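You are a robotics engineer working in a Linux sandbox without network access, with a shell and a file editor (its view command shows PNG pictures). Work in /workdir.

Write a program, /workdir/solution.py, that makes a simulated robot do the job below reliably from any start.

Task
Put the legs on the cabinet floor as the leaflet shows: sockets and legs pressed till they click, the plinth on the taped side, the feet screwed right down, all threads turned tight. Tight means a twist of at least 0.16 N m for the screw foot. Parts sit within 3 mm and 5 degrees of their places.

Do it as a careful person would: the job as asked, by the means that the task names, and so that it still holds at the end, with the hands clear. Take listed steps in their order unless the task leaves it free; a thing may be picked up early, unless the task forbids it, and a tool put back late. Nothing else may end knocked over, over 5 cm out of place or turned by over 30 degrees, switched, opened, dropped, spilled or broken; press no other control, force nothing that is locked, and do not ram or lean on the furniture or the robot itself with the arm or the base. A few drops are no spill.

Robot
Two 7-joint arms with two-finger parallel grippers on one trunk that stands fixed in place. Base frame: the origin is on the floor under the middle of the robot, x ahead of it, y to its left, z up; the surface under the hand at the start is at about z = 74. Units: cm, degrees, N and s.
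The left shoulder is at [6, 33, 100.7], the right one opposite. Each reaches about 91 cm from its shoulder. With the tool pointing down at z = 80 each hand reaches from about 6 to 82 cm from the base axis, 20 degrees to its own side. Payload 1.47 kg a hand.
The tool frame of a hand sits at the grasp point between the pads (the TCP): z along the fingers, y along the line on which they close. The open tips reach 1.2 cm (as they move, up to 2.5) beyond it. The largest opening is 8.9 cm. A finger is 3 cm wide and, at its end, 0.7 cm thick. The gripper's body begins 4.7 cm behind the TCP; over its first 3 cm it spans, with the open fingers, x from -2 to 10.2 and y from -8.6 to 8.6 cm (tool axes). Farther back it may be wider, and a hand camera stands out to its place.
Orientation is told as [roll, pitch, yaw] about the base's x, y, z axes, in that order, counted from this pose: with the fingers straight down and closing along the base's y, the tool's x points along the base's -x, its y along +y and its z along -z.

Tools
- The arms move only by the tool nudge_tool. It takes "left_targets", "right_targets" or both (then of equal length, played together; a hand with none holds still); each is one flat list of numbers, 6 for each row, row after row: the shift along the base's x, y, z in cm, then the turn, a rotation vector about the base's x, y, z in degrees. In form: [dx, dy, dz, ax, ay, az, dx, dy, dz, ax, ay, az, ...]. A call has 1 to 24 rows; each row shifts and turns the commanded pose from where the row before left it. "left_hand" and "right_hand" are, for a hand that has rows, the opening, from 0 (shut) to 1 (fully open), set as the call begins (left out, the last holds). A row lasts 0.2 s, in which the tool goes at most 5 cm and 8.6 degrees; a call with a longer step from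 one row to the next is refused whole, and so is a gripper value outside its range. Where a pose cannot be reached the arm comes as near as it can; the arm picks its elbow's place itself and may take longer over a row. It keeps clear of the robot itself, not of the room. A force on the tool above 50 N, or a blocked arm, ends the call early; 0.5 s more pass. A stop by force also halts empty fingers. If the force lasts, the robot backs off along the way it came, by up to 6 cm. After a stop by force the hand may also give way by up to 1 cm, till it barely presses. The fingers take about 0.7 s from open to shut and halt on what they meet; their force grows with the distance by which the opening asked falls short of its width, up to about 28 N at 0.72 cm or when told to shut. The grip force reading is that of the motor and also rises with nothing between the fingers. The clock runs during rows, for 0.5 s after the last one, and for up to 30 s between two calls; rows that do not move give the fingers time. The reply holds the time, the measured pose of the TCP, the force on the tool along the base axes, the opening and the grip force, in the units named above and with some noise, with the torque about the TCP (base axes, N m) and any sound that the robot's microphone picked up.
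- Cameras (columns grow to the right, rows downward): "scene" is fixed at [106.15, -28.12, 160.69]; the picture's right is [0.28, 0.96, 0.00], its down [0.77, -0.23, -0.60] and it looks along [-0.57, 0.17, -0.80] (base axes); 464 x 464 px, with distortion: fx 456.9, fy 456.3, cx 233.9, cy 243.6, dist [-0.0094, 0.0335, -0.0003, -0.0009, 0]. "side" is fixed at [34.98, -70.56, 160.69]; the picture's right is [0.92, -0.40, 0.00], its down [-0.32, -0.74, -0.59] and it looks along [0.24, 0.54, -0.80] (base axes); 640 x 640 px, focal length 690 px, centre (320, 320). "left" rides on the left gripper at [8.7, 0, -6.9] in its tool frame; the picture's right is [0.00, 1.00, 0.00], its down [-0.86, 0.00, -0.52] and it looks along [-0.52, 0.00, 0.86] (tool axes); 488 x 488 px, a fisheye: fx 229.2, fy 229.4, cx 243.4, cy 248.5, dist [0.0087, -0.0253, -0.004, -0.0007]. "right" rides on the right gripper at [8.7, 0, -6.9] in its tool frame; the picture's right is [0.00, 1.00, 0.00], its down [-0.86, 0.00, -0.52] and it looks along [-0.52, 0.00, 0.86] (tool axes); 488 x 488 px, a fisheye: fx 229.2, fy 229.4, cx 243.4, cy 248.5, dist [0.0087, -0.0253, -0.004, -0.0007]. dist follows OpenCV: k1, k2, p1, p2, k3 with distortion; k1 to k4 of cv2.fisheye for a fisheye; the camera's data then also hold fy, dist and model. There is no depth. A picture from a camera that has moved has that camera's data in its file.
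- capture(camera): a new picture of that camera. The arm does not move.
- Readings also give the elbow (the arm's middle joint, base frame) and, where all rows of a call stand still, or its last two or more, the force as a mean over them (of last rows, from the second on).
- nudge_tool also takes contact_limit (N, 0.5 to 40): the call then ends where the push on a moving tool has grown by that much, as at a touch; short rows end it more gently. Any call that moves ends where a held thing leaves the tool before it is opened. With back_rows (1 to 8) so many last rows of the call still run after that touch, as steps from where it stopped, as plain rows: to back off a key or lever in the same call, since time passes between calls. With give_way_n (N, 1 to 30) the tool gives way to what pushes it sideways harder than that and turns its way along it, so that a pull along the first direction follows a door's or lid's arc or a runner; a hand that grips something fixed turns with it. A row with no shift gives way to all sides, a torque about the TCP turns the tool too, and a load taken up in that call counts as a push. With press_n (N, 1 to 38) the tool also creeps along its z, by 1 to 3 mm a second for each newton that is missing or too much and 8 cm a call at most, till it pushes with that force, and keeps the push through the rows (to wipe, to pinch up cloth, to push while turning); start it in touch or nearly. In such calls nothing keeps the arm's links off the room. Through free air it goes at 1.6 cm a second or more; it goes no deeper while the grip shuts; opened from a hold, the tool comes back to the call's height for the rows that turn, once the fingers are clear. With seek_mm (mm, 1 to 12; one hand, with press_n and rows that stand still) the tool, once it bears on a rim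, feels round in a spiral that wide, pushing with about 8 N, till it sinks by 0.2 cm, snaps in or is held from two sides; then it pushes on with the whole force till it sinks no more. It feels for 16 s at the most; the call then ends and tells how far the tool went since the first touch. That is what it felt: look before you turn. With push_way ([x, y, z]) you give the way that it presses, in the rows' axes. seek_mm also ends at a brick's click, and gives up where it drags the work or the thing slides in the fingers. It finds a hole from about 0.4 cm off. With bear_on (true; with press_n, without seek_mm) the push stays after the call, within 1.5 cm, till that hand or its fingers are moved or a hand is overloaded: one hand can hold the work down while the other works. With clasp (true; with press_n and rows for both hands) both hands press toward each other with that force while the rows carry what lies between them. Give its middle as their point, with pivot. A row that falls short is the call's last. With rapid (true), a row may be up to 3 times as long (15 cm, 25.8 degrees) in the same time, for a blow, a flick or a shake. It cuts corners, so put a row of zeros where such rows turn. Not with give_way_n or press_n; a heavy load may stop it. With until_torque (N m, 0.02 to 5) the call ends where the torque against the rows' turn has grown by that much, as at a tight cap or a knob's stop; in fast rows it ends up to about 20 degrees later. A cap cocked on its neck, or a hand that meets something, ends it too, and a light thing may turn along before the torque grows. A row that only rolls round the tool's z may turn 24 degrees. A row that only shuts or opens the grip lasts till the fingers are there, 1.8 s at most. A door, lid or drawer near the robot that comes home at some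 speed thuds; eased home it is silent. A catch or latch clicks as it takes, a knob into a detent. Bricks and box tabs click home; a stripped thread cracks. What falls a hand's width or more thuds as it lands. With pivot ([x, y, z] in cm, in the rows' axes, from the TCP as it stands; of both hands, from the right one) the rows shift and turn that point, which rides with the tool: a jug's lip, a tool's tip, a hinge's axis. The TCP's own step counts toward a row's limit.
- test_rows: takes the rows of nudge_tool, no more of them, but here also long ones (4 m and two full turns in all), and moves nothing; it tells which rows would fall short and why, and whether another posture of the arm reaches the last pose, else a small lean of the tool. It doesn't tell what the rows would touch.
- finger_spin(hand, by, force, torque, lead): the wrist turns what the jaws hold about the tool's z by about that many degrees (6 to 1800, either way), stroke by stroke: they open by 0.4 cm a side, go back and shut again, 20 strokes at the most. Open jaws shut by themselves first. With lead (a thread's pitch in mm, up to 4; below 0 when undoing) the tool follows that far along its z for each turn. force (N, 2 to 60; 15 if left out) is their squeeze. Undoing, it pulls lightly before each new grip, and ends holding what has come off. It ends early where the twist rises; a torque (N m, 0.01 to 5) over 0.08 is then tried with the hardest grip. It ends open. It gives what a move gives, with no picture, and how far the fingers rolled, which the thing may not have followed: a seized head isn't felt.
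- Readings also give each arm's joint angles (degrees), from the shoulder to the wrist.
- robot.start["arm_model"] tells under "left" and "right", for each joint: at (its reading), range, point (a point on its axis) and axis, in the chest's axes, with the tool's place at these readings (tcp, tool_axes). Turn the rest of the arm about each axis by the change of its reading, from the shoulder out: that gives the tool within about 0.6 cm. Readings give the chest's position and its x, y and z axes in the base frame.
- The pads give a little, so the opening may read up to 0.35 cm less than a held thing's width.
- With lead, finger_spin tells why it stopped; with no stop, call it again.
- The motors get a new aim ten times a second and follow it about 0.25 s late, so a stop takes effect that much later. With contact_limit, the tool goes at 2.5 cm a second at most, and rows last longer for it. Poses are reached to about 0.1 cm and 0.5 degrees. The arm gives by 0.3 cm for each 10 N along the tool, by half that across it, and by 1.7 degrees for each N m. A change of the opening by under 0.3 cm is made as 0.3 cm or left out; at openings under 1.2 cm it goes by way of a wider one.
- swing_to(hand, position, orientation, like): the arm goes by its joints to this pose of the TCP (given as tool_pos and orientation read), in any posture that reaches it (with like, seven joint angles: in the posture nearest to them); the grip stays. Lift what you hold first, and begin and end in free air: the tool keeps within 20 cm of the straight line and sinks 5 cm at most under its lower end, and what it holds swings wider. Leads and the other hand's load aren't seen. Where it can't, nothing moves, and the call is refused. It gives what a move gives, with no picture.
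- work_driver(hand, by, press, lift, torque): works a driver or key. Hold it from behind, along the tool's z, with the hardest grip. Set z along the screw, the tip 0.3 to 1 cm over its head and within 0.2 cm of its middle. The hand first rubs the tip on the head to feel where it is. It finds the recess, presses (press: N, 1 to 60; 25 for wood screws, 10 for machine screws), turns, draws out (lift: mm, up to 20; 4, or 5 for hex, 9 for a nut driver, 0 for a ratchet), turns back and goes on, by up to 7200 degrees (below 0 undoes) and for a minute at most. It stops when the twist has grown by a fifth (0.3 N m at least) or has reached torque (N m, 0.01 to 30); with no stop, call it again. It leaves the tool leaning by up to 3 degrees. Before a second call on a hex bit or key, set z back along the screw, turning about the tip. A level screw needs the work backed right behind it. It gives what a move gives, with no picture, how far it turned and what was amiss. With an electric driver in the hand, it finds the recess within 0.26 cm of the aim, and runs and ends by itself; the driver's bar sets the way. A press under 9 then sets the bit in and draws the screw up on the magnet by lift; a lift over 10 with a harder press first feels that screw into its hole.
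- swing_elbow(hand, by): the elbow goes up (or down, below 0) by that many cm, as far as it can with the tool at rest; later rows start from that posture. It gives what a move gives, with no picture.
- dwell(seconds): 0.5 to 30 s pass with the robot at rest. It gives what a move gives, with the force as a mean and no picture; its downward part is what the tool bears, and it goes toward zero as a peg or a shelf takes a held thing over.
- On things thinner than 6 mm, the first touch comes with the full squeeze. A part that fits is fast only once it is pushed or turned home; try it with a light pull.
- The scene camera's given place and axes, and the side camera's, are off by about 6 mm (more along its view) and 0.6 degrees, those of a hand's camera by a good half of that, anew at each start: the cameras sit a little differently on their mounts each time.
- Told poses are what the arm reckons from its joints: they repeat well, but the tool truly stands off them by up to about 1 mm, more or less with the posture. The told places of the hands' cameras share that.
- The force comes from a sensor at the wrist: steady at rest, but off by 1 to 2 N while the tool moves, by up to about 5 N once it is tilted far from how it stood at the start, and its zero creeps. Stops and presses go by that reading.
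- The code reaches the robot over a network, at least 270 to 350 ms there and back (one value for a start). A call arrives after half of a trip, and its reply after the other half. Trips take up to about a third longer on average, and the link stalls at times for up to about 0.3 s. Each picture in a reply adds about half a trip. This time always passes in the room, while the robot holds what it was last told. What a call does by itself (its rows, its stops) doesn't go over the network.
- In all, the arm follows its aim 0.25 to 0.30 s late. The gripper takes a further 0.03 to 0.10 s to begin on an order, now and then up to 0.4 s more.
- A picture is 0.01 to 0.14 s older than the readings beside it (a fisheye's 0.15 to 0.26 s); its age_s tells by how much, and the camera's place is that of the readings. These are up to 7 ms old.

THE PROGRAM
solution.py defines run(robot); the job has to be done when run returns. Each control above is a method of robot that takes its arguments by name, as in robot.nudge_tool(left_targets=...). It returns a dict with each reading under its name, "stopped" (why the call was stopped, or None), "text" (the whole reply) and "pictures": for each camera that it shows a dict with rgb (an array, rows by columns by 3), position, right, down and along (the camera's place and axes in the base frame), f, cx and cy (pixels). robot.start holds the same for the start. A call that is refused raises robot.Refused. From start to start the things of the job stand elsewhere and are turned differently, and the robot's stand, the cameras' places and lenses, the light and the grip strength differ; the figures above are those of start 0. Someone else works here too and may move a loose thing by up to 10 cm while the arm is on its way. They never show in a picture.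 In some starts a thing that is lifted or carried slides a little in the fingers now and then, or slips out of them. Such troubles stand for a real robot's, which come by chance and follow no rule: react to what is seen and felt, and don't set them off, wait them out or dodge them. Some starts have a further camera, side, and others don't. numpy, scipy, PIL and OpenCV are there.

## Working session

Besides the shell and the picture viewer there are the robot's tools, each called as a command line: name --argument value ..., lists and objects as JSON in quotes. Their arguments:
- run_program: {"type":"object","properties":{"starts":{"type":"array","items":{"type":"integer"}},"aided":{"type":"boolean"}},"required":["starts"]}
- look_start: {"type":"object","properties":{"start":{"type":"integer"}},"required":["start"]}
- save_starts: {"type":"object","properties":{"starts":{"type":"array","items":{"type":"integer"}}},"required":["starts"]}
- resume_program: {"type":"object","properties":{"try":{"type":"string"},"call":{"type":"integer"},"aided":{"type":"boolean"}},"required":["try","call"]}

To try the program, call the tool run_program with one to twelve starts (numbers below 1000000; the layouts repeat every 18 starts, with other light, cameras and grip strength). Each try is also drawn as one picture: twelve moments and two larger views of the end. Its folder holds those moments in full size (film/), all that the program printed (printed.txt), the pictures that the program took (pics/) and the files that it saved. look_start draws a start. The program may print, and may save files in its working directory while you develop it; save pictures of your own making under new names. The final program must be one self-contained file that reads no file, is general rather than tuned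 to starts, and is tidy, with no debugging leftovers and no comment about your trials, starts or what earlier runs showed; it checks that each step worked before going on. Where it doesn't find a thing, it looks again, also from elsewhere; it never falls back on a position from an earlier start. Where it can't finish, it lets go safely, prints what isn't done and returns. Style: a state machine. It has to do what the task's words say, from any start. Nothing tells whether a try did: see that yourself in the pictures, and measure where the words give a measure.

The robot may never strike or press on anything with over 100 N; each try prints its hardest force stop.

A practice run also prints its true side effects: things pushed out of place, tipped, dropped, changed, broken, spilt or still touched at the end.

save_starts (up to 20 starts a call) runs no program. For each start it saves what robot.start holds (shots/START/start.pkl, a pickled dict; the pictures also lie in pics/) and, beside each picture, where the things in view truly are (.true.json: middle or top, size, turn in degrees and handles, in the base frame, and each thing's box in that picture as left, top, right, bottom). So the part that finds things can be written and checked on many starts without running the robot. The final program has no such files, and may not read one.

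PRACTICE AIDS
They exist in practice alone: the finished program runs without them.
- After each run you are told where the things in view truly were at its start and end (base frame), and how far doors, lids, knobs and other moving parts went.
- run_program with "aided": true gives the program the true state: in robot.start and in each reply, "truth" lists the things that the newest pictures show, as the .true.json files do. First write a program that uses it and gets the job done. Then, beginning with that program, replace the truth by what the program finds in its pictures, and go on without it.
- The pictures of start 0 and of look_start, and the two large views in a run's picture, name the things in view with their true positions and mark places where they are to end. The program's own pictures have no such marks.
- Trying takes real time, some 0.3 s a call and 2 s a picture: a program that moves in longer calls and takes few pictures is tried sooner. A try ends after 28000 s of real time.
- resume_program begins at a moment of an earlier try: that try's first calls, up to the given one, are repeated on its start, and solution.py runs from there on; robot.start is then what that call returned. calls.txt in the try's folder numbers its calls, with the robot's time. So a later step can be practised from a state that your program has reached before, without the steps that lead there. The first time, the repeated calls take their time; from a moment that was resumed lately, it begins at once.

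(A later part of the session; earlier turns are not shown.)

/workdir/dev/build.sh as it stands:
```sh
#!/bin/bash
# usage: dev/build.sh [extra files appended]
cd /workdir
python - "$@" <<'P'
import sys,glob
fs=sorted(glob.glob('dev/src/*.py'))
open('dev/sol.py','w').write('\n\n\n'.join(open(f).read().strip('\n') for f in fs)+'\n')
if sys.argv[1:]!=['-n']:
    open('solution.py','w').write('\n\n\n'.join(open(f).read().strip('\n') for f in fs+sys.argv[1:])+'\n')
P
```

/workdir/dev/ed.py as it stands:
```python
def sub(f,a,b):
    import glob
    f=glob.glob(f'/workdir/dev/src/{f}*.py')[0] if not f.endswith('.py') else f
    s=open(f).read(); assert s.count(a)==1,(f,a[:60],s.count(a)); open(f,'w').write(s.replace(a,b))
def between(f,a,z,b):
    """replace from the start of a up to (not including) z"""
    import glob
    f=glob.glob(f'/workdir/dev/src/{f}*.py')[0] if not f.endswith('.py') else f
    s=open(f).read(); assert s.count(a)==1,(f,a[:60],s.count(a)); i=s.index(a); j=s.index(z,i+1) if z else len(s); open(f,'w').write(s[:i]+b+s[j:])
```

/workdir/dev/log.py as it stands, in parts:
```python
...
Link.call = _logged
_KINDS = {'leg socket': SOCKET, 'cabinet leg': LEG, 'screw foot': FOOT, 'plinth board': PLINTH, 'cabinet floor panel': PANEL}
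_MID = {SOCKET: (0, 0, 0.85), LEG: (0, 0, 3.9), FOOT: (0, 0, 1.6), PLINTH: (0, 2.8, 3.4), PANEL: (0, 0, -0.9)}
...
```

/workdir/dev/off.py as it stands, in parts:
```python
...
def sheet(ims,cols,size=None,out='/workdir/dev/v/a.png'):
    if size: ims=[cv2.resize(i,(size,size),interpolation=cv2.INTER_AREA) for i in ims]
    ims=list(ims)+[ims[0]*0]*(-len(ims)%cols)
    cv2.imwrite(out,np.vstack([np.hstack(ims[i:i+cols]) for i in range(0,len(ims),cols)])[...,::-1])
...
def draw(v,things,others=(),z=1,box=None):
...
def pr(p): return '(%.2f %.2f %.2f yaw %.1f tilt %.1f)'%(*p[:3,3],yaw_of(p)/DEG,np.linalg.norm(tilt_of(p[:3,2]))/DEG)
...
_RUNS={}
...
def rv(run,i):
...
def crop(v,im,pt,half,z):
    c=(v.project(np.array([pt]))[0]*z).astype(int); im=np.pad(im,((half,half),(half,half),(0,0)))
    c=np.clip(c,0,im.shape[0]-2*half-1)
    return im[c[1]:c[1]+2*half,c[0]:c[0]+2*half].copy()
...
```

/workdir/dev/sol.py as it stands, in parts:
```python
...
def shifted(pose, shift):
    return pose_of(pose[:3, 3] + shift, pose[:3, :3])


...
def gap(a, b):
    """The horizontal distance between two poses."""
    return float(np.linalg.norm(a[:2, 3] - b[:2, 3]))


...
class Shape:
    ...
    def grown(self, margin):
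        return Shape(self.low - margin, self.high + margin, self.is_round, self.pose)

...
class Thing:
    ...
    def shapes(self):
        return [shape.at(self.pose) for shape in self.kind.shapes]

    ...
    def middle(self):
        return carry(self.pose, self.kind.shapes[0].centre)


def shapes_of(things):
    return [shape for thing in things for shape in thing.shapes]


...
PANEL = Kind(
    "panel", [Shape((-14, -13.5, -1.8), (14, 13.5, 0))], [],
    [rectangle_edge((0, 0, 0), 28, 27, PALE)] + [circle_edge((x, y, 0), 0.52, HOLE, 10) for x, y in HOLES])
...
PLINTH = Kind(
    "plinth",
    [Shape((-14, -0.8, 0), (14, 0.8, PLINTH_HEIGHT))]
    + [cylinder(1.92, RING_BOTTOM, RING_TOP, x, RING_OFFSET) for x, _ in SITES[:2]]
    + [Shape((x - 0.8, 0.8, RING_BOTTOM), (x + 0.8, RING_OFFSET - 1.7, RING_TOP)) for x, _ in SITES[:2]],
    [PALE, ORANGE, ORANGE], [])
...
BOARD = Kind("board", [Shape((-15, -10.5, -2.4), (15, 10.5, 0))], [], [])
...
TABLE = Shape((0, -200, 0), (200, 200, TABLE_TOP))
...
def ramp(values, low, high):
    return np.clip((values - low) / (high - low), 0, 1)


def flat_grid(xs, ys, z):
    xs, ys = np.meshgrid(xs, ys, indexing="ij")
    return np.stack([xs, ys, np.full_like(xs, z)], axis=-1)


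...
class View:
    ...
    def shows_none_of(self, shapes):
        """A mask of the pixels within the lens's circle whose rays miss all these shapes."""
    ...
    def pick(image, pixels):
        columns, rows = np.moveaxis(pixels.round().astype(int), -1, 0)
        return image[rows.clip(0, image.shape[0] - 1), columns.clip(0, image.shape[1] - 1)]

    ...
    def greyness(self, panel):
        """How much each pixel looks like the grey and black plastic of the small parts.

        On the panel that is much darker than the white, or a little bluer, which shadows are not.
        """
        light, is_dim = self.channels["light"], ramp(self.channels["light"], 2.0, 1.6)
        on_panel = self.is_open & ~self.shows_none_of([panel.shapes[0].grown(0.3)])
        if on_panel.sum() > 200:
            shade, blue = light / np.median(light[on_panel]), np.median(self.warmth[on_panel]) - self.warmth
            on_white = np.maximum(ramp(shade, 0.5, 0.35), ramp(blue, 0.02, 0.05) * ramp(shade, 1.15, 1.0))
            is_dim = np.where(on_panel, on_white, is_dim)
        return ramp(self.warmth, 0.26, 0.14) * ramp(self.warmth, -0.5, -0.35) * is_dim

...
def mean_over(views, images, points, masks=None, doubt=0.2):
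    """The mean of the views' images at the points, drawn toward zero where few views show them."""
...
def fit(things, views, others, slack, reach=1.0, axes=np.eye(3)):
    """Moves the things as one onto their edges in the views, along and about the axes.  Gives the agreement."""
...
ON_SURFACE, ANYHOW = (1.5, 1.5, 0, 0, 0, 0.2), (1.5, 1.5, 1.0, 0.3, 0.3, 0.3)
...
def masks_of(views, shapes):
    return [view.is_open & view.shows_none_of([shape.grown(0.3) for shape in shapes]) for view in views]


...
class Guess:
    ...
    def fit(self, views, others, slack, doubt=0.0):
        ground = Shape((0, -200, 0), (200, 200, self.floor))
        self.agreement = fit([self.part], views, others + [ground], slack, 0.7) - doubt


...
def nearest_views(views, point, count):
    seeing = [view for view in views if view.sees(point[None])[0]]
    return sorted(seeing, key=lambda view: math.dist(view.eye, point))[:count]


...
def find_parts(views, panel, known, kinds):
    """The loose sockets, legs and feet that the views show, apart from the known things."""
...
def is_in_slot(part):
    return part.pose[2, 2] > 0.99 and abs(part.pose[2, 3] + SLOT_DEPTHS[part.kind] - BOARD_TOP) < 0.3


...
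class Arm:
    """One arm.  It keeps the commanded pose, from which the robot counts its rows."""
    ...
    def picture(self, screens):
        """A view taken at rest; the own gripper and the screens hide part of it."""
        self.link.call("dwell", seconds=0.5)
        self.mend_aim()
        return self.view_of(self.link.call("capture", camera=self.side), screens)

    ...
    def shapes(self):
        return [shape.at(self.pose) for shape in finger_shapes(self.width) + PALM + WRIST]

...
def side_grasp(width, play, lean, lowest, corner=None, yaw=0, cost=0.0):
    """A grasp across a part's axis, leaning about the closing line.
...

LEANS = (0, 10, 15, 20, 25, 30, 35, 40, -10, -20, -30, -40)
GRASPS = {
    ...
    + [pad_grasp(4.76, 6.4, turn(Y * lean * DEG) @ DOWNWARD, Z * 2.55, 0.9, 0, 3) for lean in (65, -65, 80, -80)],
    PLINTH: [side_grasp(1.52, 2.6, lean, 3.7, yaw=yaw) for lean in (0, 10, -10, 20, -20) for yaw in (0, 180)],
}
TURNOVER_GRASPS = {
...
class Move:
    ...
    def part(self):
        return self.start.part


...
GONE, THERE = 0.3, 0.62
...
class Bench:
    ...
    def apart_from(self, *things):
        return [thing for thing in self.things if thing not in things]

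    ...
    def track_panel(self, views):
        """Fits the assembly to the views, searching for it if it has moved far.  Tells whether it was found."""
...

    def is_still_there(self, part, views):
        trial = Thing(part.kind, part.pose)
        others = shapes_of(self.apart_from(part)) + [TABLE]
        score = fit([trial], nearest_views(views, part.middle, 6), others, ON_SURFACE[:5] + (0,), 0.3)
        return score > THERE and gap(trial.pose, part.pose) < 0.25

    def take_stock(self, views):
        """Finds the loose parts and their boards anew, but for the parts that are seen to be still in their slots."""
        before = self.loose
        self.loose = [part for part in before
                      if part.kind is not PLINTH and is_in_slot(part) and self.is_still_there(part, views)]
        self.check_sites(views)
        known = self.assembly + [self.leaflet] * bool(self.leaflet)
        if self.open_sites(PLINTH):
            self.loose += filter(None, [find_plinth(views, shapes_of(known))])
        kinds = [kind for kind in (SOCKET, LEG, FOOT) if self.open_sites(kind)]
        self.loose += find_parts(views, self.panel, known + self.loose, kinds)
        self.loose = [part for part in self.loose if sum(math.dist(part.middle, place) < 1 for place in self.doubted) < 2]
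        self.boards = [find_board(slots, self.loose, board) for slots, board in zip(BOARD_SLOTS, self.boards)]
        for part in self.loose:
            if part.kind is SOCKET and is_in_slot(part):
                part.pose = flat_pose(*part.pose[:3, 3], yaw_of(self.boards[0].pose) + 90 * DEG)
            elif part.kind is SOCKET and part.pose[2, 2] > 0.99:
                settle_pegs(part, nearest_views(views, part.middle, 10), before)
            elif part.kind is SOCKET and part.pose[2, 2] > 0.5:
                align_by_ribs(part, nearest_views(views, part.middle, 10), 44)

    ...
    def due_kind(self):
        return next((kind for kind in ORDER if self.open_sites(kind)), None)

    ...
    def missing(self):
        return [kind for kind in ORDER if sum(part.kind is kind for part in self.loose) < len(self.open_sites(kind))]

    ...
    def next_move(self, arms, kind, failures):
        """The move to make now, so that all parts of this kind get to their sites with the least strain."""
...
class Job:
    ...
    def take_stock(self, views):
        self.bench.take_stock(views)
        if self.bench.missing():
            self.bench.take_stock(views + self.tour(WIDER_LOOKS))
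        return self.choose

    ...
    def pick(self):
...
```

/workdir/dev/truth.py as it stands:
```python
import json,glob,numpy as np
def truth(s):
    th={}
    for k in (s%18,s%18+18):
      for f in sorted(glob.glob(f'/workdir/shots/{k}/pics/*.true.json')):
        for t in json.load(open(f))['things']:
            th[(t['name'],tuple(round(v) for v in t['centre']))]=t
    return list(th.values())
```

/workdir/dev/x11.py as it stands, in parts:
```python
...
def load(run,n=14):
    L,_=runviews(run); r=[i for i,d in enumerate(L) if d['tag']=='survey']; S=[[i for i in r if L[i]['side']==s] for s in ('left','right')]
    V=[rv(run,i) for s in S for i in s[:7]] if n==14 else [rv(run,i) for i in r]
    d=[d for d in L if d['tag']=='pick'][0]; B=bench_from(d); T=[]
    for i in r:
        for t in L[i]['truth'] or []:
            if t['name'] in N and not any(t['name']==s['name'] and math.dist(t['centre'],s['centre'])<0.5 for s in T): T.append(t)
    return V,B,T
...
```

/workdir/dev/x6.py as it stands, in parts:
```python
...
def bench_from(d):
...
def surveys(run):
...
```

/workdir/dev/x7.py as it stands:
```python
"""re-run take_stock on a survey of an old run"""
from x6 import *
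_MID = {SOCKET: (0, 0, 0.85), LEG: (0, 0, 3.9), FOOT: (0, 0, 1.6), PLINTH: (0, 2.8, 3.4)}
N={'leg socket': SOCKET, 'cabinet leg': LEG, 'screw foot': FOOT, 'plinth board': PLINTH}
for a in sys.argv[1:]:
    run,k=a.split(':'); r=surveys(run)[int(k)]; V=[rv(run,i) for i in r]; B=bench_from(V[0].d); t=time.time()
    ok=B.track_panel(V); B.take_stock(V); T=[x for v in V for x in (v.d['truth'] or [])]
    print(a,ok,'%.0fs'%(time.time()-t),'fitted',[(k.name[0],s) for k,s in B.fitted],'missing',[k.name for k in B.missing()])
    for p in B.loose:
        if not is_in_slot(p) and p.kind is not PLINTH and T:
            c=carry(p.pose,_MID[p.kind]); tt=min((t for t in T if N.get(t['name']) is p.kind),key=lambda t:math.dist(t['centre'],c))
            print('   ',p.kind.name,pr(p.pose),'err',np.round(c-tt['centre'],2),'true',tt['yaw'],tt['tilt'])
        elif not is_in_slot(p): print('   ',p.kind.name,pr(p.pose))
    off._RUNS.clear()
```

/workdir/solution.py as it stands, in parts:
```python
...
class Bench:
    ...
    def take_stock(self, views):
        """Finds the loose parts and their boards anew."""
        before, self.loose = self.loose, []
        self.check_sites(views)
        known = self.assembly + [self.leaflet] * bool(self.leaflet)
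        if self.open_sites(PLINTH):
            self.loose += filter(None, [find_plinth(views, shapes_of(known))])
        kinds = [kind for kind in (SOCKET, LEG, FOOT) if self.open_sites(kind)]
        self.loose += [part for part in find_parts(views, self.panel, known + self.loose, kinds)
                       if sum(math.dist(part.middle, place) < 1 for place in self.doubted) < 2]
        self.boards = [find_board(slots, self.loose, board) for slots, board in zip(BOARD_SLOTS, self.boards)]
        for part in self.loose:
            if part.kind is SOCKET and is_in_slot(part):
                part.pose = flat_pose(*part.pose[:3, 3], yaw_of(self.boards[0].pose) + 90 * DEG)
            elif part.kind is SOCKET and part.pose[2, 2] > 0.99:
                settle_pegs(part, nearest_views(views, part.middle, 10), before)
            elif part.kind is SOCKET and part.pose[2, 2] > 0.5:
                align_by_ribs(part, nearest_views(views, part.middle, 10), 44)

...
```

```bash
cd /workdir/dev; python3 - <<'E'
from ed import *
sub('70','''        self.loose += find_parts(views, self.panel, known + self.loose, kinds)
        self.loose = [part for part in self.loose if sum(math.dist(part.middle, place) < 1 for place in self.doubted) < 2]
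''','''        self.loose += [part for part in find_parts(views, self.panel, known + self.loose, kinds)
                       if self.doubts_at(part) < 2]
''')
sub('70','''    def is_still_there(self, part, views):
        trial = Thing(part.kind, part.pose)
        others = shapes_of(self.apart_from(part)) + [TABLE]
        score = fit([trial], nearest_views(views, part.middle, 6), others, ON_SURFACE[:5] + (0,), 0.3)
        return score > THERE and gap(trial.pose, part.pose) < 0.25
''','''    def doubts_at(self, part):
        return sum(math.dist(part.middle, place) < 1 for place in self.doubted)

    def is_still_in_slot(self, part, views):
        if part.kind is PLINTH or not is_in_slot(part) or self.doubts_at(part):
            return False
        trial, others = Thing(part.kind, part.pose), shapes_of(self.apart_from(part)) + [TABLE]
        score = fit([trial], nearest_views(views, part.middle, 6), others, ON_SURFACE[:5] + (0,), 0.3)
        return score > THERE and gap(trial.pose, part.pose) < 0.25
''')
sub('70','''        self.loose = [part for part in before
                      if part.kind is not PLINTH and is_in_slot(part) and self.is_still_there(part, views)]
''','''        self.loose = [part for part in before if self.is_still_in_slot(part, views)]
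''')
sub('60','''    PLINTH: [side_grasp(1.52, 2.6, lean, 3.7, yaw=yaw) for lean in (0, 10, -10, 20, -20) for yaw in (0, 180)],
''','''    PLINTH: [plinth_grasp(*choice) for choice in itertools.product((0, 10, -10, 20, -20), (0, 180), (0, 4.5, -4.5))],
''')
sub('60','''LEANS = (0, 10''','''def plinth_grasp(lean, yaw, aside):
    """A grasp on the plinth's upper edge, that far aside of its middle."""
    grasp = side_grasp(1.52, 2.6, lean, 3.7, yaw=yaw, cost=2.5 * abs(aside))
    return replace(grasp, tool=shifted(grasp.tool, X * aside))


LEANS = (0, 10''')
E
./build.sh -n
cat > x20.py <<'E'
"""x20.py RUN:k  stock + still-in-slot scores + next move"""
from x6 import *
import off
class L0:
    def __init__(s):
        s.reply=pickle.load(open(glob.glob('/workdir/shots/0/start.pkl')[0],'rb'))
        s.robot=type('R',(),{'start':s.reply})
for a in sys.argv[1:]:
    run,k=a.split(':'); r=surveys(run)[int(k)]; V=[rv(run,i) for i in r]; B=bench_from(V[0].d); t=time.time()
    ok=B.track_panel(V); line=''
    for p in B.loose:
        if p.kind is not PLINTH and is_in_slot(p):
            tr=Thing(p.kind,p.pose); s=fit([tr],nearest_views(V,p.middle,6),shapes_of(B.apart_from(p))+[TABLE],ON_SURFACE[:5]+(0,),0.3)
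            line+=' %s%.2f/%.2f'%(p.kind.name[0],s,gap(tr.pose,p.pose))
    print(a,line); B.take_stock(V)
    print('  %.0fs'%(time.time()-t),'missing',[k.name for k in B.missing()],[(p.kind.name,pr(p.pose)) for p in B.loose if not is_in_slot(p)])
    l=L0(); arms=[Arm(l,s) for s in ('left','right')]; m=B.next_move(arms,B.due_kind(),[])
    print('  move',m and (m.part.kind.name,m.arm.side,round(m.cost,1),m.end.site,m.is_turnover,m.pick[:3,3].round(1),pr(m.part.pose)),flush=True)
    off._RUNS.clear()
E
ls ../shots | head -3; (timeout 550 python3 x20.py 017_start8:0 > v/o1.txt 2>&1 &) ; timeout 550 python3 x20.py 017_start9:-1 017_start3:1; cat v/o1.txt
```

```text
0
1
10
017_start9:-1  f0.98/0.02 f0.97/0.03
  21s missing [] [('plinth', '(62.94 -19.84 76.53 yaw 95.2 tilt 27.6)'), ('foot', '(79.54 -30.18 74.61 yaw 5.2 tilt 50.0)')]
  move ('plinth', 'left', np.float64(14.0), 0, False, array([ 60.4, -24.2,  82.3]), '(62.94 -19.84 76.53 yaw 95.2 tilt 27.6)')
017_start3:1  f1.00/0.01 f1.00/0.05 f1.00/0.03 f1.00/0.04
  16s missing ['leg'] []
  move None
017_start8:0  s0.94/0.02 f0.99/0.01 f1.00/0.02 f1.00/0.01 f1.00/0.02 l0.82/0.03 l0.83/0.18 l0.81/0.12
  32s missing [] [('socket', '(52.10 4.94 79.23 yaw -140.1 tilt 110.0)'), ('leg', '(76.93 15.92 75.43 yaw -165.1 tilt 90.0)')]
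  move ('socket', 'left', np.float64(0.0), 2, False, array([63.6, 16.3, 79.5]), '(63.60 16.28 76.40 yaw 92.3 tilt 0.0)')
```

```bash
cd /workdir/dev; cat > x21.py <<'E'
from x6 import *
run='017_start3'; r=surveys(run)[1]; V=[rv(run,i) for i in r]; B=bench_from(V[0].d); B.track_panel(V)
known=B.assembly; masks=masks_of(V,shapes_of(t for t in known if t.kind not in (PANEL,BOARD)))
greys=[v.greyness(B.panel) for v in V]; p=np.array([50.9,-7.3,78.5]); ims=[]
print(pr(B.panel.pose),[pr(t.pose) for t in B.fitted.values()])
print([t for v in V for t in v.d['truth'] if t['name']=='cabinet leg'][-1])
for v in nearest_views(V,p,5):
    i=V.index(v); ims.append(crop(v,draw(v,[],z=2),p,130,2))
for v in nearest_views(V,p,5):
    i=V.index(v); g=np.dstack([greys[i]*255,greys[i]*255,(~masks[i])*160]).astype(np.uint8); ims.append(crop(v,cv2.resize(g,None,fx=2,fy=2),p,130,2))
sheet(ims,5)
for h in (1.4,3.2,5.0):
    print(h); print(np.round(mean_over(V,greys,flat_grid(p[0]+np.arange(-5,5.1,1),p[1]+np.arange(-5,5.1,1),74+h),masks,0.05),1))
E
python3 x21.py
```

```text
(61.64 -12.35 75.81 yaw -89.2 tilt 0.0) ['(70.27 -21.73 75.81 yaw -89.2 tilt 0.0)', '(70.00 -2.73 75.81 yaw -89.2 tilt 0.0)', '(54.27 -21.96 75.81 yaw -89.2 tilt 0.0)', '(54.00 -2.96 75.81 yaw -89.2 tilt 0.0)', '(54.27 -21.96 76.21 yaw -89.2 tilt 0.0)', '(70.00 -2.73 76.21 yaw -89.2 tilt 0.0)', '(70.27 -21.73 76.21 yaw -89.2 tilt 0.0)']
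{'name': 'cabinet leg', 'centre': [54.1, -22.0, 80.1], 'size': [2.9, 2.9, 7.8], 'yaw': 87.0, 'tilt': 0, 'foot_top_z': [76.2, 84.0]}
1.4
[[0.1 0.1 0.  0.2 0.  0.  0.  0.1 0.  0.  0. ]
 [0.1 0.2 0.5 0.6 0.4 0.3 0.1 0.1 0.1 0.1 0. ]
 [0.  0.  0.4 0.4 0.5 0.5 0.3 0.  0.  0.  0. ]
 [0.  0.  0.1 0.8 0.6 0.7 0.8 0.4 0.1 0.  0. ]
 [0.  0.  0.3 0.2 0.8 0.6 0.6 0.5 0.3 0.3 0.1]
 [0.1 0.  0.  0.2 0.4 0.8 0.6 0.3 0.6 0.3 0. ]
 [0.4 0.5 0.4 0.7 0.4 0.7 0.9 0.  0.  0.  0. ]
 [0.  0.  0.1 0.1 0.1 0.2 0.3 0.  0.  0.  0. ]
 [0.  0.  0.1 0.1 0.  0.1 0.1 0.  0.  0.  0. ]
 [0.  0.  0.  0.1 0.1 0.  0.  0.  0.  0.  0. ]
 [0.  0.  0.  0.1 0.1 0.  0.  0.  0.  0.  0. ]]
3.2
[[0.  0.  0.1 0.1 0.1 0.1 0.  0.  0.  0.  0. ]
 [0.  0.  0.  0.1 0.1 0.1 0.1 0.1 0.  0.  0. ]
 [0.  0.1 0.4 1.  1.  0.1 0.  0.  0.  0.  0.1]
 [0.  0.  0.4 0.4 0.9 0.7 0.2 0.1 0.  0.  0. ]
 [0.1 0.1 0.2 0.6 0.5 0.9 0.9 0.4 0.1 0.  0. ]
 [0.  0.  0.1 0.3 0.7 0.7 0.7 0.6 0.4 0.2 0. ]
 [0.1 0.1 0.2 0.1 0.3 0.8 0.7 0.6 0.  0.  0. ]
 [0.2 0.2 0.2 0.2 0.4 0.2 0.7 0.  0.  0.  0. ]
 [0.  0.  0.  0.  0.1 0.1 0.7 0.  0.  0.  0. ]
 [0.  0.  0.  0.  0.1 0.1 0.2 0.  0.  0.  0. ]
 [0.  0.  0.  0.  0.  0.  0.  0.  0.  0.  0. ]]
5.0
[[0.2 0.1 0.1 0.1 0.1 0.1 0.2 0.1 0.1 0.1 0.1]
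 [0.  0.  0.1 0.1 0.1 0.1 0.1 0.1 0.1 0.1 0. ]
 [0.  0.  0.  0.2 0.1 0.1 0.  0.  0.  0.  0. ]
 [0.  0.2 0.3 0.9 1.  0.2 0.  0.  0.1 0.  0.1]
 [0.2 0.2 0.3 0.2 1.  1.  0.2 0.1 0.  0.  0.1]
 [0.  0.  0.2 0.7 0.3 0.9 0.8 0.4 0.1 0.  0.1]
 [0.2 0.2 0.2 0.3 1.  0.5 0.9 0.7 0.6 0.8 0.1]
 [0.2 0.3 0.3 0.3 0.4 0.5 0.5 0.7 0.  0.  0. ]
 [0.  0.  0.  0.  0.  0.1 0.9 0.8 0.  0.  0. ]
 [0.  0.  0.  0.  0.  0.1 0.  0.  0.  0.  0. ]
 [0.  0.  0.  0.  0.  0.  0.  0.  0.  0.  0. ]]
```

View /workdir/dev/v/a.png

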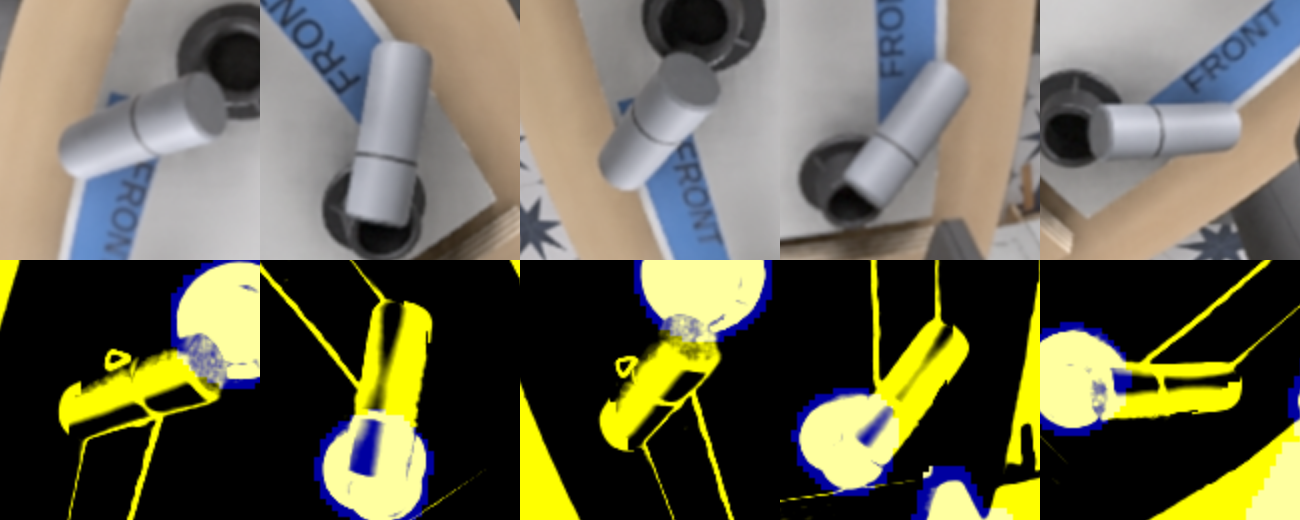

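```bash
cd /workdir/dev; cat > x22.py <<'E'
from x6 import *
import off
ims=[]
for run in '017_start3 017_start0 017_start1 017_start2 017_start5 017_start6 017_start12 017_start13 017_start14 017_start16'.split():
    r=surveys(run)[1]; V=[rv(run,i) for i in r]; B=bench_from(V[0].d); B.track_panel(V); best=None; fr=[]
    for v in V:
        light=v.channels['light']; on=v.is_open&~v.shows_none_of([B.panel.shapes[0].grown(0.3)])
        if on.sum()<200: continue
        shade=light/np.median(light[on]); blue=np.median(v.warmth[on])-v.warmth
        extra=on*ramp(blue,0.02,0.05)*(1-ramp(shade,1.15,1.0))*ramp(v.warmth,-0.5,-0.35)
        clip=v.picture['rgb'].max(axis=2)>248
        fr.append((extra.sum()/on.sum(),(extra*clip).sum()/on.sum(),v,extra,clip))
    a,b,v,e,c=max(fr,key=lambda f:f[0]); print(run,'%.3f %.3f'%(a,b),'mean %.3f'%np.mean([f[0] for f in fr]))
    im=v.picture['rgb'].copy(); im[e>0.5]=(255,0,0); im[(e>0.5)&c]=(0,255,0); ims.append(im); off._RUNS.clear()
sheet(ims,5,380)
E
python3 x22.py
```

```text
017_start3 0.036 0.031 mean 0.015
017_start0 0.030 0.000 mean 0.008
017_start1 0.016 0.000 mean 0.006
017_start2 0.024 0.000 mean 0.010
017_start5 0.006 0.000 mean 0.001
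017_start6 0.010 0.000 mean 0.003
017_start12 0.005 0.000 mean 0.001
017_start13 0.011 0.000 mean 0.002
017_start14 0.008 0.000 mean 0.003
017_start16 0.014 0.000 mean 0.004
```

View /workdir/dev/v/a.png

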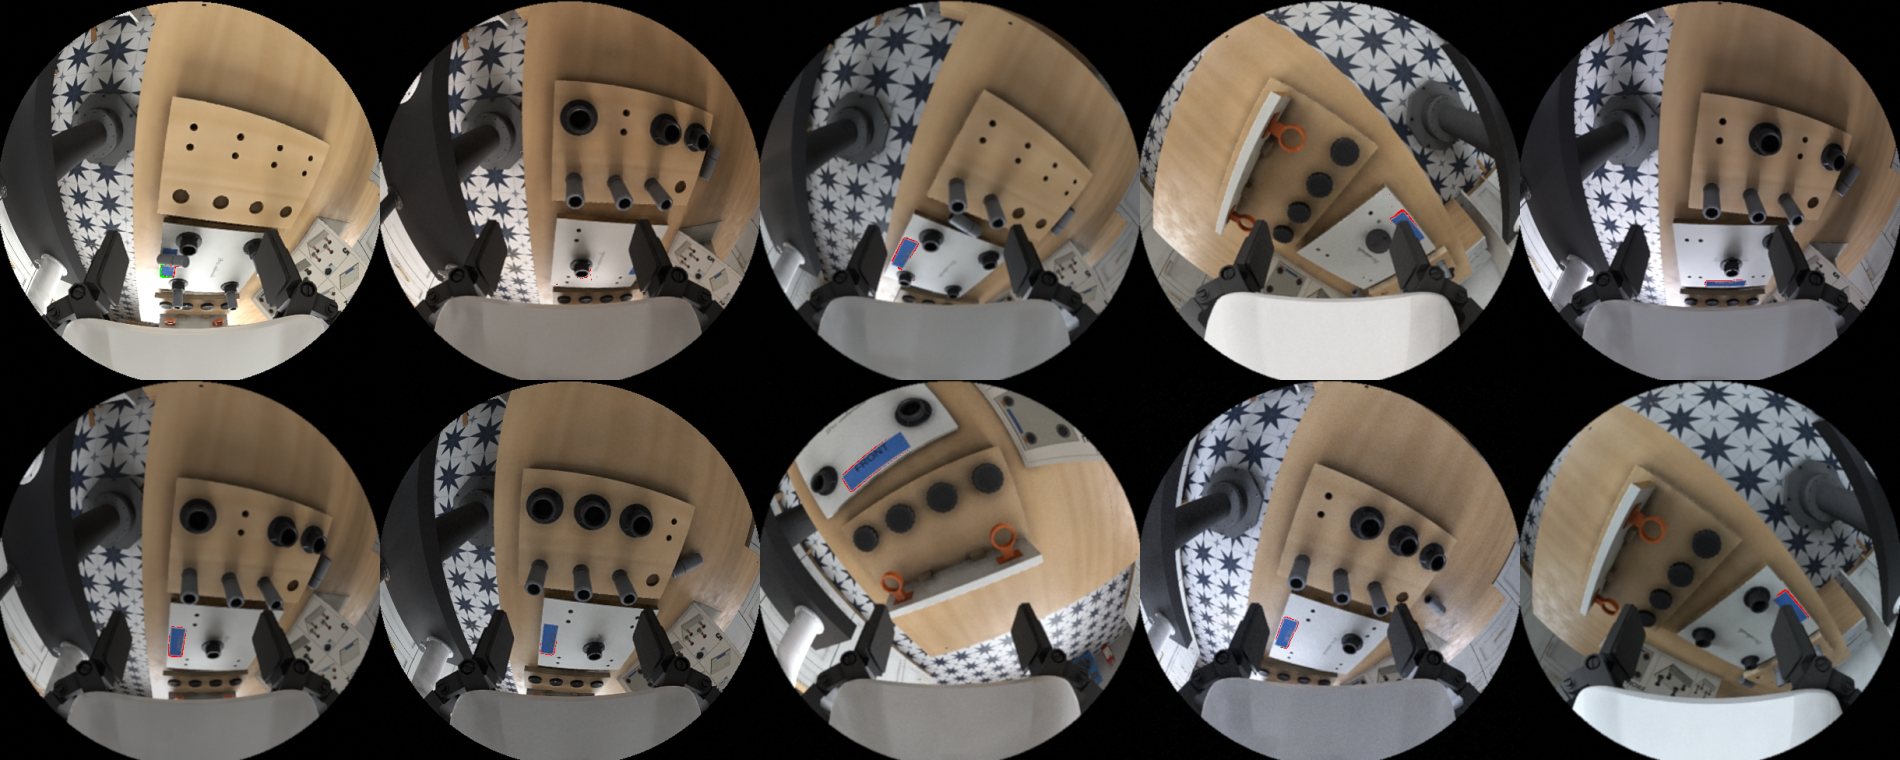

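```bash
cd /workdir/dev; python3 - <<'E'
from ed import *
sub('30',"ramp(blue, 0.02, 0.05) * ramp(shade, 1.15, 1.0))","ramp(blue, 0.02, 0.05) * ramp(shade, 1.6, 1.4))")
E
./build.sh -n; cat x14.py | head -30; (timeout 560 python3 x20.py 017_start3:1 017_start3:2 017_start3:3 017_start3:0 > v/o1.txt 2>&1 &) ; timeout 560 python3 x7.py 017_start0:0 017_start0:1 017_start0:2 017_start1:0 017_start1:1 017_start1:2 017_start2:0 017_start2:1 017_start5:0 017_start5:1 017_start6:0 017_start6:1; cat v/o1.txt
```

```text
from x11 import *
import sol
from x11 import _MID
def hook(l):
    g=l['best']
    if g:
        p=g.part; c=carry(p.pose,_MID[p.kind]); t=min((t for t in T if N[t['name']] is p.kind),key=lambda t:math.dist(t['centre'],c))
        if t['tilt'] or g.agreement<0.8: print('  %5.1f %5.1f %s a%.2f f%.2f t%.0f/%d e%.1f'%(*l['spot'],p.kind.name,g.agreement,g.filling,tilt(p),t['tilt'],math.dist(t['centre'],c)),flush=True)
sol.HOOK=hook; sol.HOOK2=lambda f,s: print("   foot",pr(f.pose),np.round(s,2))
for s in sys.argv[1:]:
    V,B,T=load('016_start'+s,22); print('start',s); B.track_panel(V); t=time.time(); B.take_stock(V); print('  %.0fs'%(time.time()-t),len(B.loose),'of',len(T)); compare(B,T)
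    for p in B.loose:
        if p.kind is PLINTH: print('   plinth',pr(p.pose),'a%.2f'%agreement([p],V,shapes_of(B.apart_from(p))))
    pickle.dump([(t.kind.name,t.pose) for t in B.things],open(f'v/drop{s}.pkl','wb'))
    sheet([draw(v,B.things) for v in (V[1],V[3],V[4],V[12],V[14],V[15])],3,out=f'v/drop{s}.png'); off._RUNS.clear()
017_start0:0 True 23s fitted [] missing []
    socket (57.59 1.72 76.84 yaw 124.2 tilt 113.1) err [-0.06 -0.05  0.11] true 125.0 113
    leg (75.35 18.39 75.43 yaw 83.8 tilt 90.0) err [-0.17 -0.19  0.03] true -6.0 90
017_start0:1 True 20s fitted [] missing []
    socket (48.91 -15.24 76.90 yaw -16.4 tilt 0.0) err [-0.09 -0.04 -0.05] true -17.0 0
    leg (75.39 18.43 75.43 yaw -96.5 tilt 90.0) err [-0.15 -0.15  0.03] true -6.0 90
017_start0:2 True 24s fitted [('s', 2), ('s', 1), ('s', 0), ('s', 3), ('l', 2), ('l', 0), ('l', 3)] missing []
    leg (56.21 -0.83 75.43 yaw 169.4 tilt 90.0) err [-0.03 -0.11  0.03] true -101.0 90
    foot (71.39 -71.75 74.61 yaw -69.2 tilt 50.0) err [  4.22 -36.59  -0.66] true -90.0 0
017_start1:0 True 32s fitted [('s', 3), ('s', 2), ('s', 1)] missing []
    socket (56.18 7.08 76.70 yaw -94.4 tilt 18.4) err [ 0.01 -0.   -0.1 ] true -94.0 17
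    leg (85.27 18.00 75.43 yaw 95.0 tilt 90.0) err [-0.07 -0.11  0.03] true 5.0 90
017_start1:1 True 23s fitted [('s', 3), ('s', 2), ('s', 1), ('s', 0)] missing []
    leg (65.45 11.76 75.43 yaw 163.3 tilt 90.0) err [ 0.02 -0.12  0.03] true -108.0 90
    leg (85.30 17.99 75.43 yaw 94.9 tilt 90.0) err [-0.04 -0.13  0.03] true 5.0 90
017_start1:2 True 21s fitted [('s', 3), ('s', 2), ('s', 1), ('s', 0), ('l', 1), ('l', 3), ('l', 2)] missing []
    leg (53.53 11.92 75.08 yaw 88.8 tilt 60.9) err [ 0.07 -0.09 -0.02] true 158.0 62
017_start2:0 True 27s fitted [] missing []
    socket (70.59 8.35 79.20 yaw 180.0 tilt 180.0) err [0.09 0.05 0.05] true -14.0 180
    leg (81.78 2.58 75.43 yaw 74.8 tilt 90.0) err [0.06 0.01 0.03] true -15.0 90
017_start2:1 True 32s fitted [] missing []
    leg (81.77 2.55 75.43 yaw -105.0 tilt 90.0) err [ 0.06 -0.02  0.03] true -15.0 90
    socket (57.41 -24.78 78.63 yaw -128.6 tilt 110.0) err [0.01 0.04 0.14] true 150.0 113
017_start5:0 True 25s fitted [('s', 3)] missing []
    socket (60.68 3.00 76.34 yaw 18.2 tilt 48.9) err [-0.11  0.07  0.1 ] true -61.0 50
    leg (81.03 11.07 75.43 yaw 72.5 tilt 90.0) err [-0.1   0.09  0.03] true -18.0 90
017_start5:1 True 19s fitted [('s', 3)] missing []
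    leg (81.05 11.09 75.43 yaw 72.5 tilt 90.0) err [-0.08  0.11  0.03] true -18.0 90
017_start6:0 True 36s fitted [] missing []
    socket (58.38 1.45 77.77 yaw -40.4 tilt 101.1) err [-0.02  0.09  0.  ] true 140.0 101
    leg (74.13 8.22 75.43 yaw 83.7 tilt 90.0) err [-0.04 -0.1   0.03] true -6.0 90
017_start6:1 True 28s fitted [] missing []
    socket (53.80 -11.97 76.90 yaw -174.4 tilt 0.0) err [-0.    0.03 -0.05] true 6.0 0
    leg (74.12 8.23 75.43 yaw 83.8 tilt 90.0) err [-0.06 -0.09  0.03] true -6.0 90
017_start3:1  f1.00/0.01 f1.00/0.05 f1.00/0.03 f1.00/0.04
  18s missing ['leg'] []
  move None
017_start3:2  f1.00/0.03 f0.99/0.02 f0.99/0.02 f1.00/0.01
  15s missing [] [('leg', '(53.78 -4.87 79.94 yaw -137.6 tilt 113.1)')]
  move ('leg', 'right', np.float64(3.7), None, False, array([50.9, -7.4, 80.1]), '(53.78 -4.87 79.94 yaw -137.6 tilt 113.1)')
017_start3:3  f1.00/0.03 f1.00/0.01 f0.98/0.02 f0.99/0.02
  13s missing ['leg'] []
  move None
017_start3:0  f1.00/0.03 f0.99/0.01 f0.99/0.01 f0.99/0.01 l0.91/0.04 l0.89/0.01 l0.84/0.03
  25s missing [] [('socket', '(55.29 1.59 76.66 yaw -64.7 tilt 19.9)'), ('leg', '(80.62 8.39 75.43 yaw 102.7 tilt 90.0)')]
  move ('socket', 'left', np.float64(1.1), 0, False, array([54.3,  1.2, 79.8]), '(55.29 1.59 76.66 yaw -64.7 tilt 19.9)')
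```

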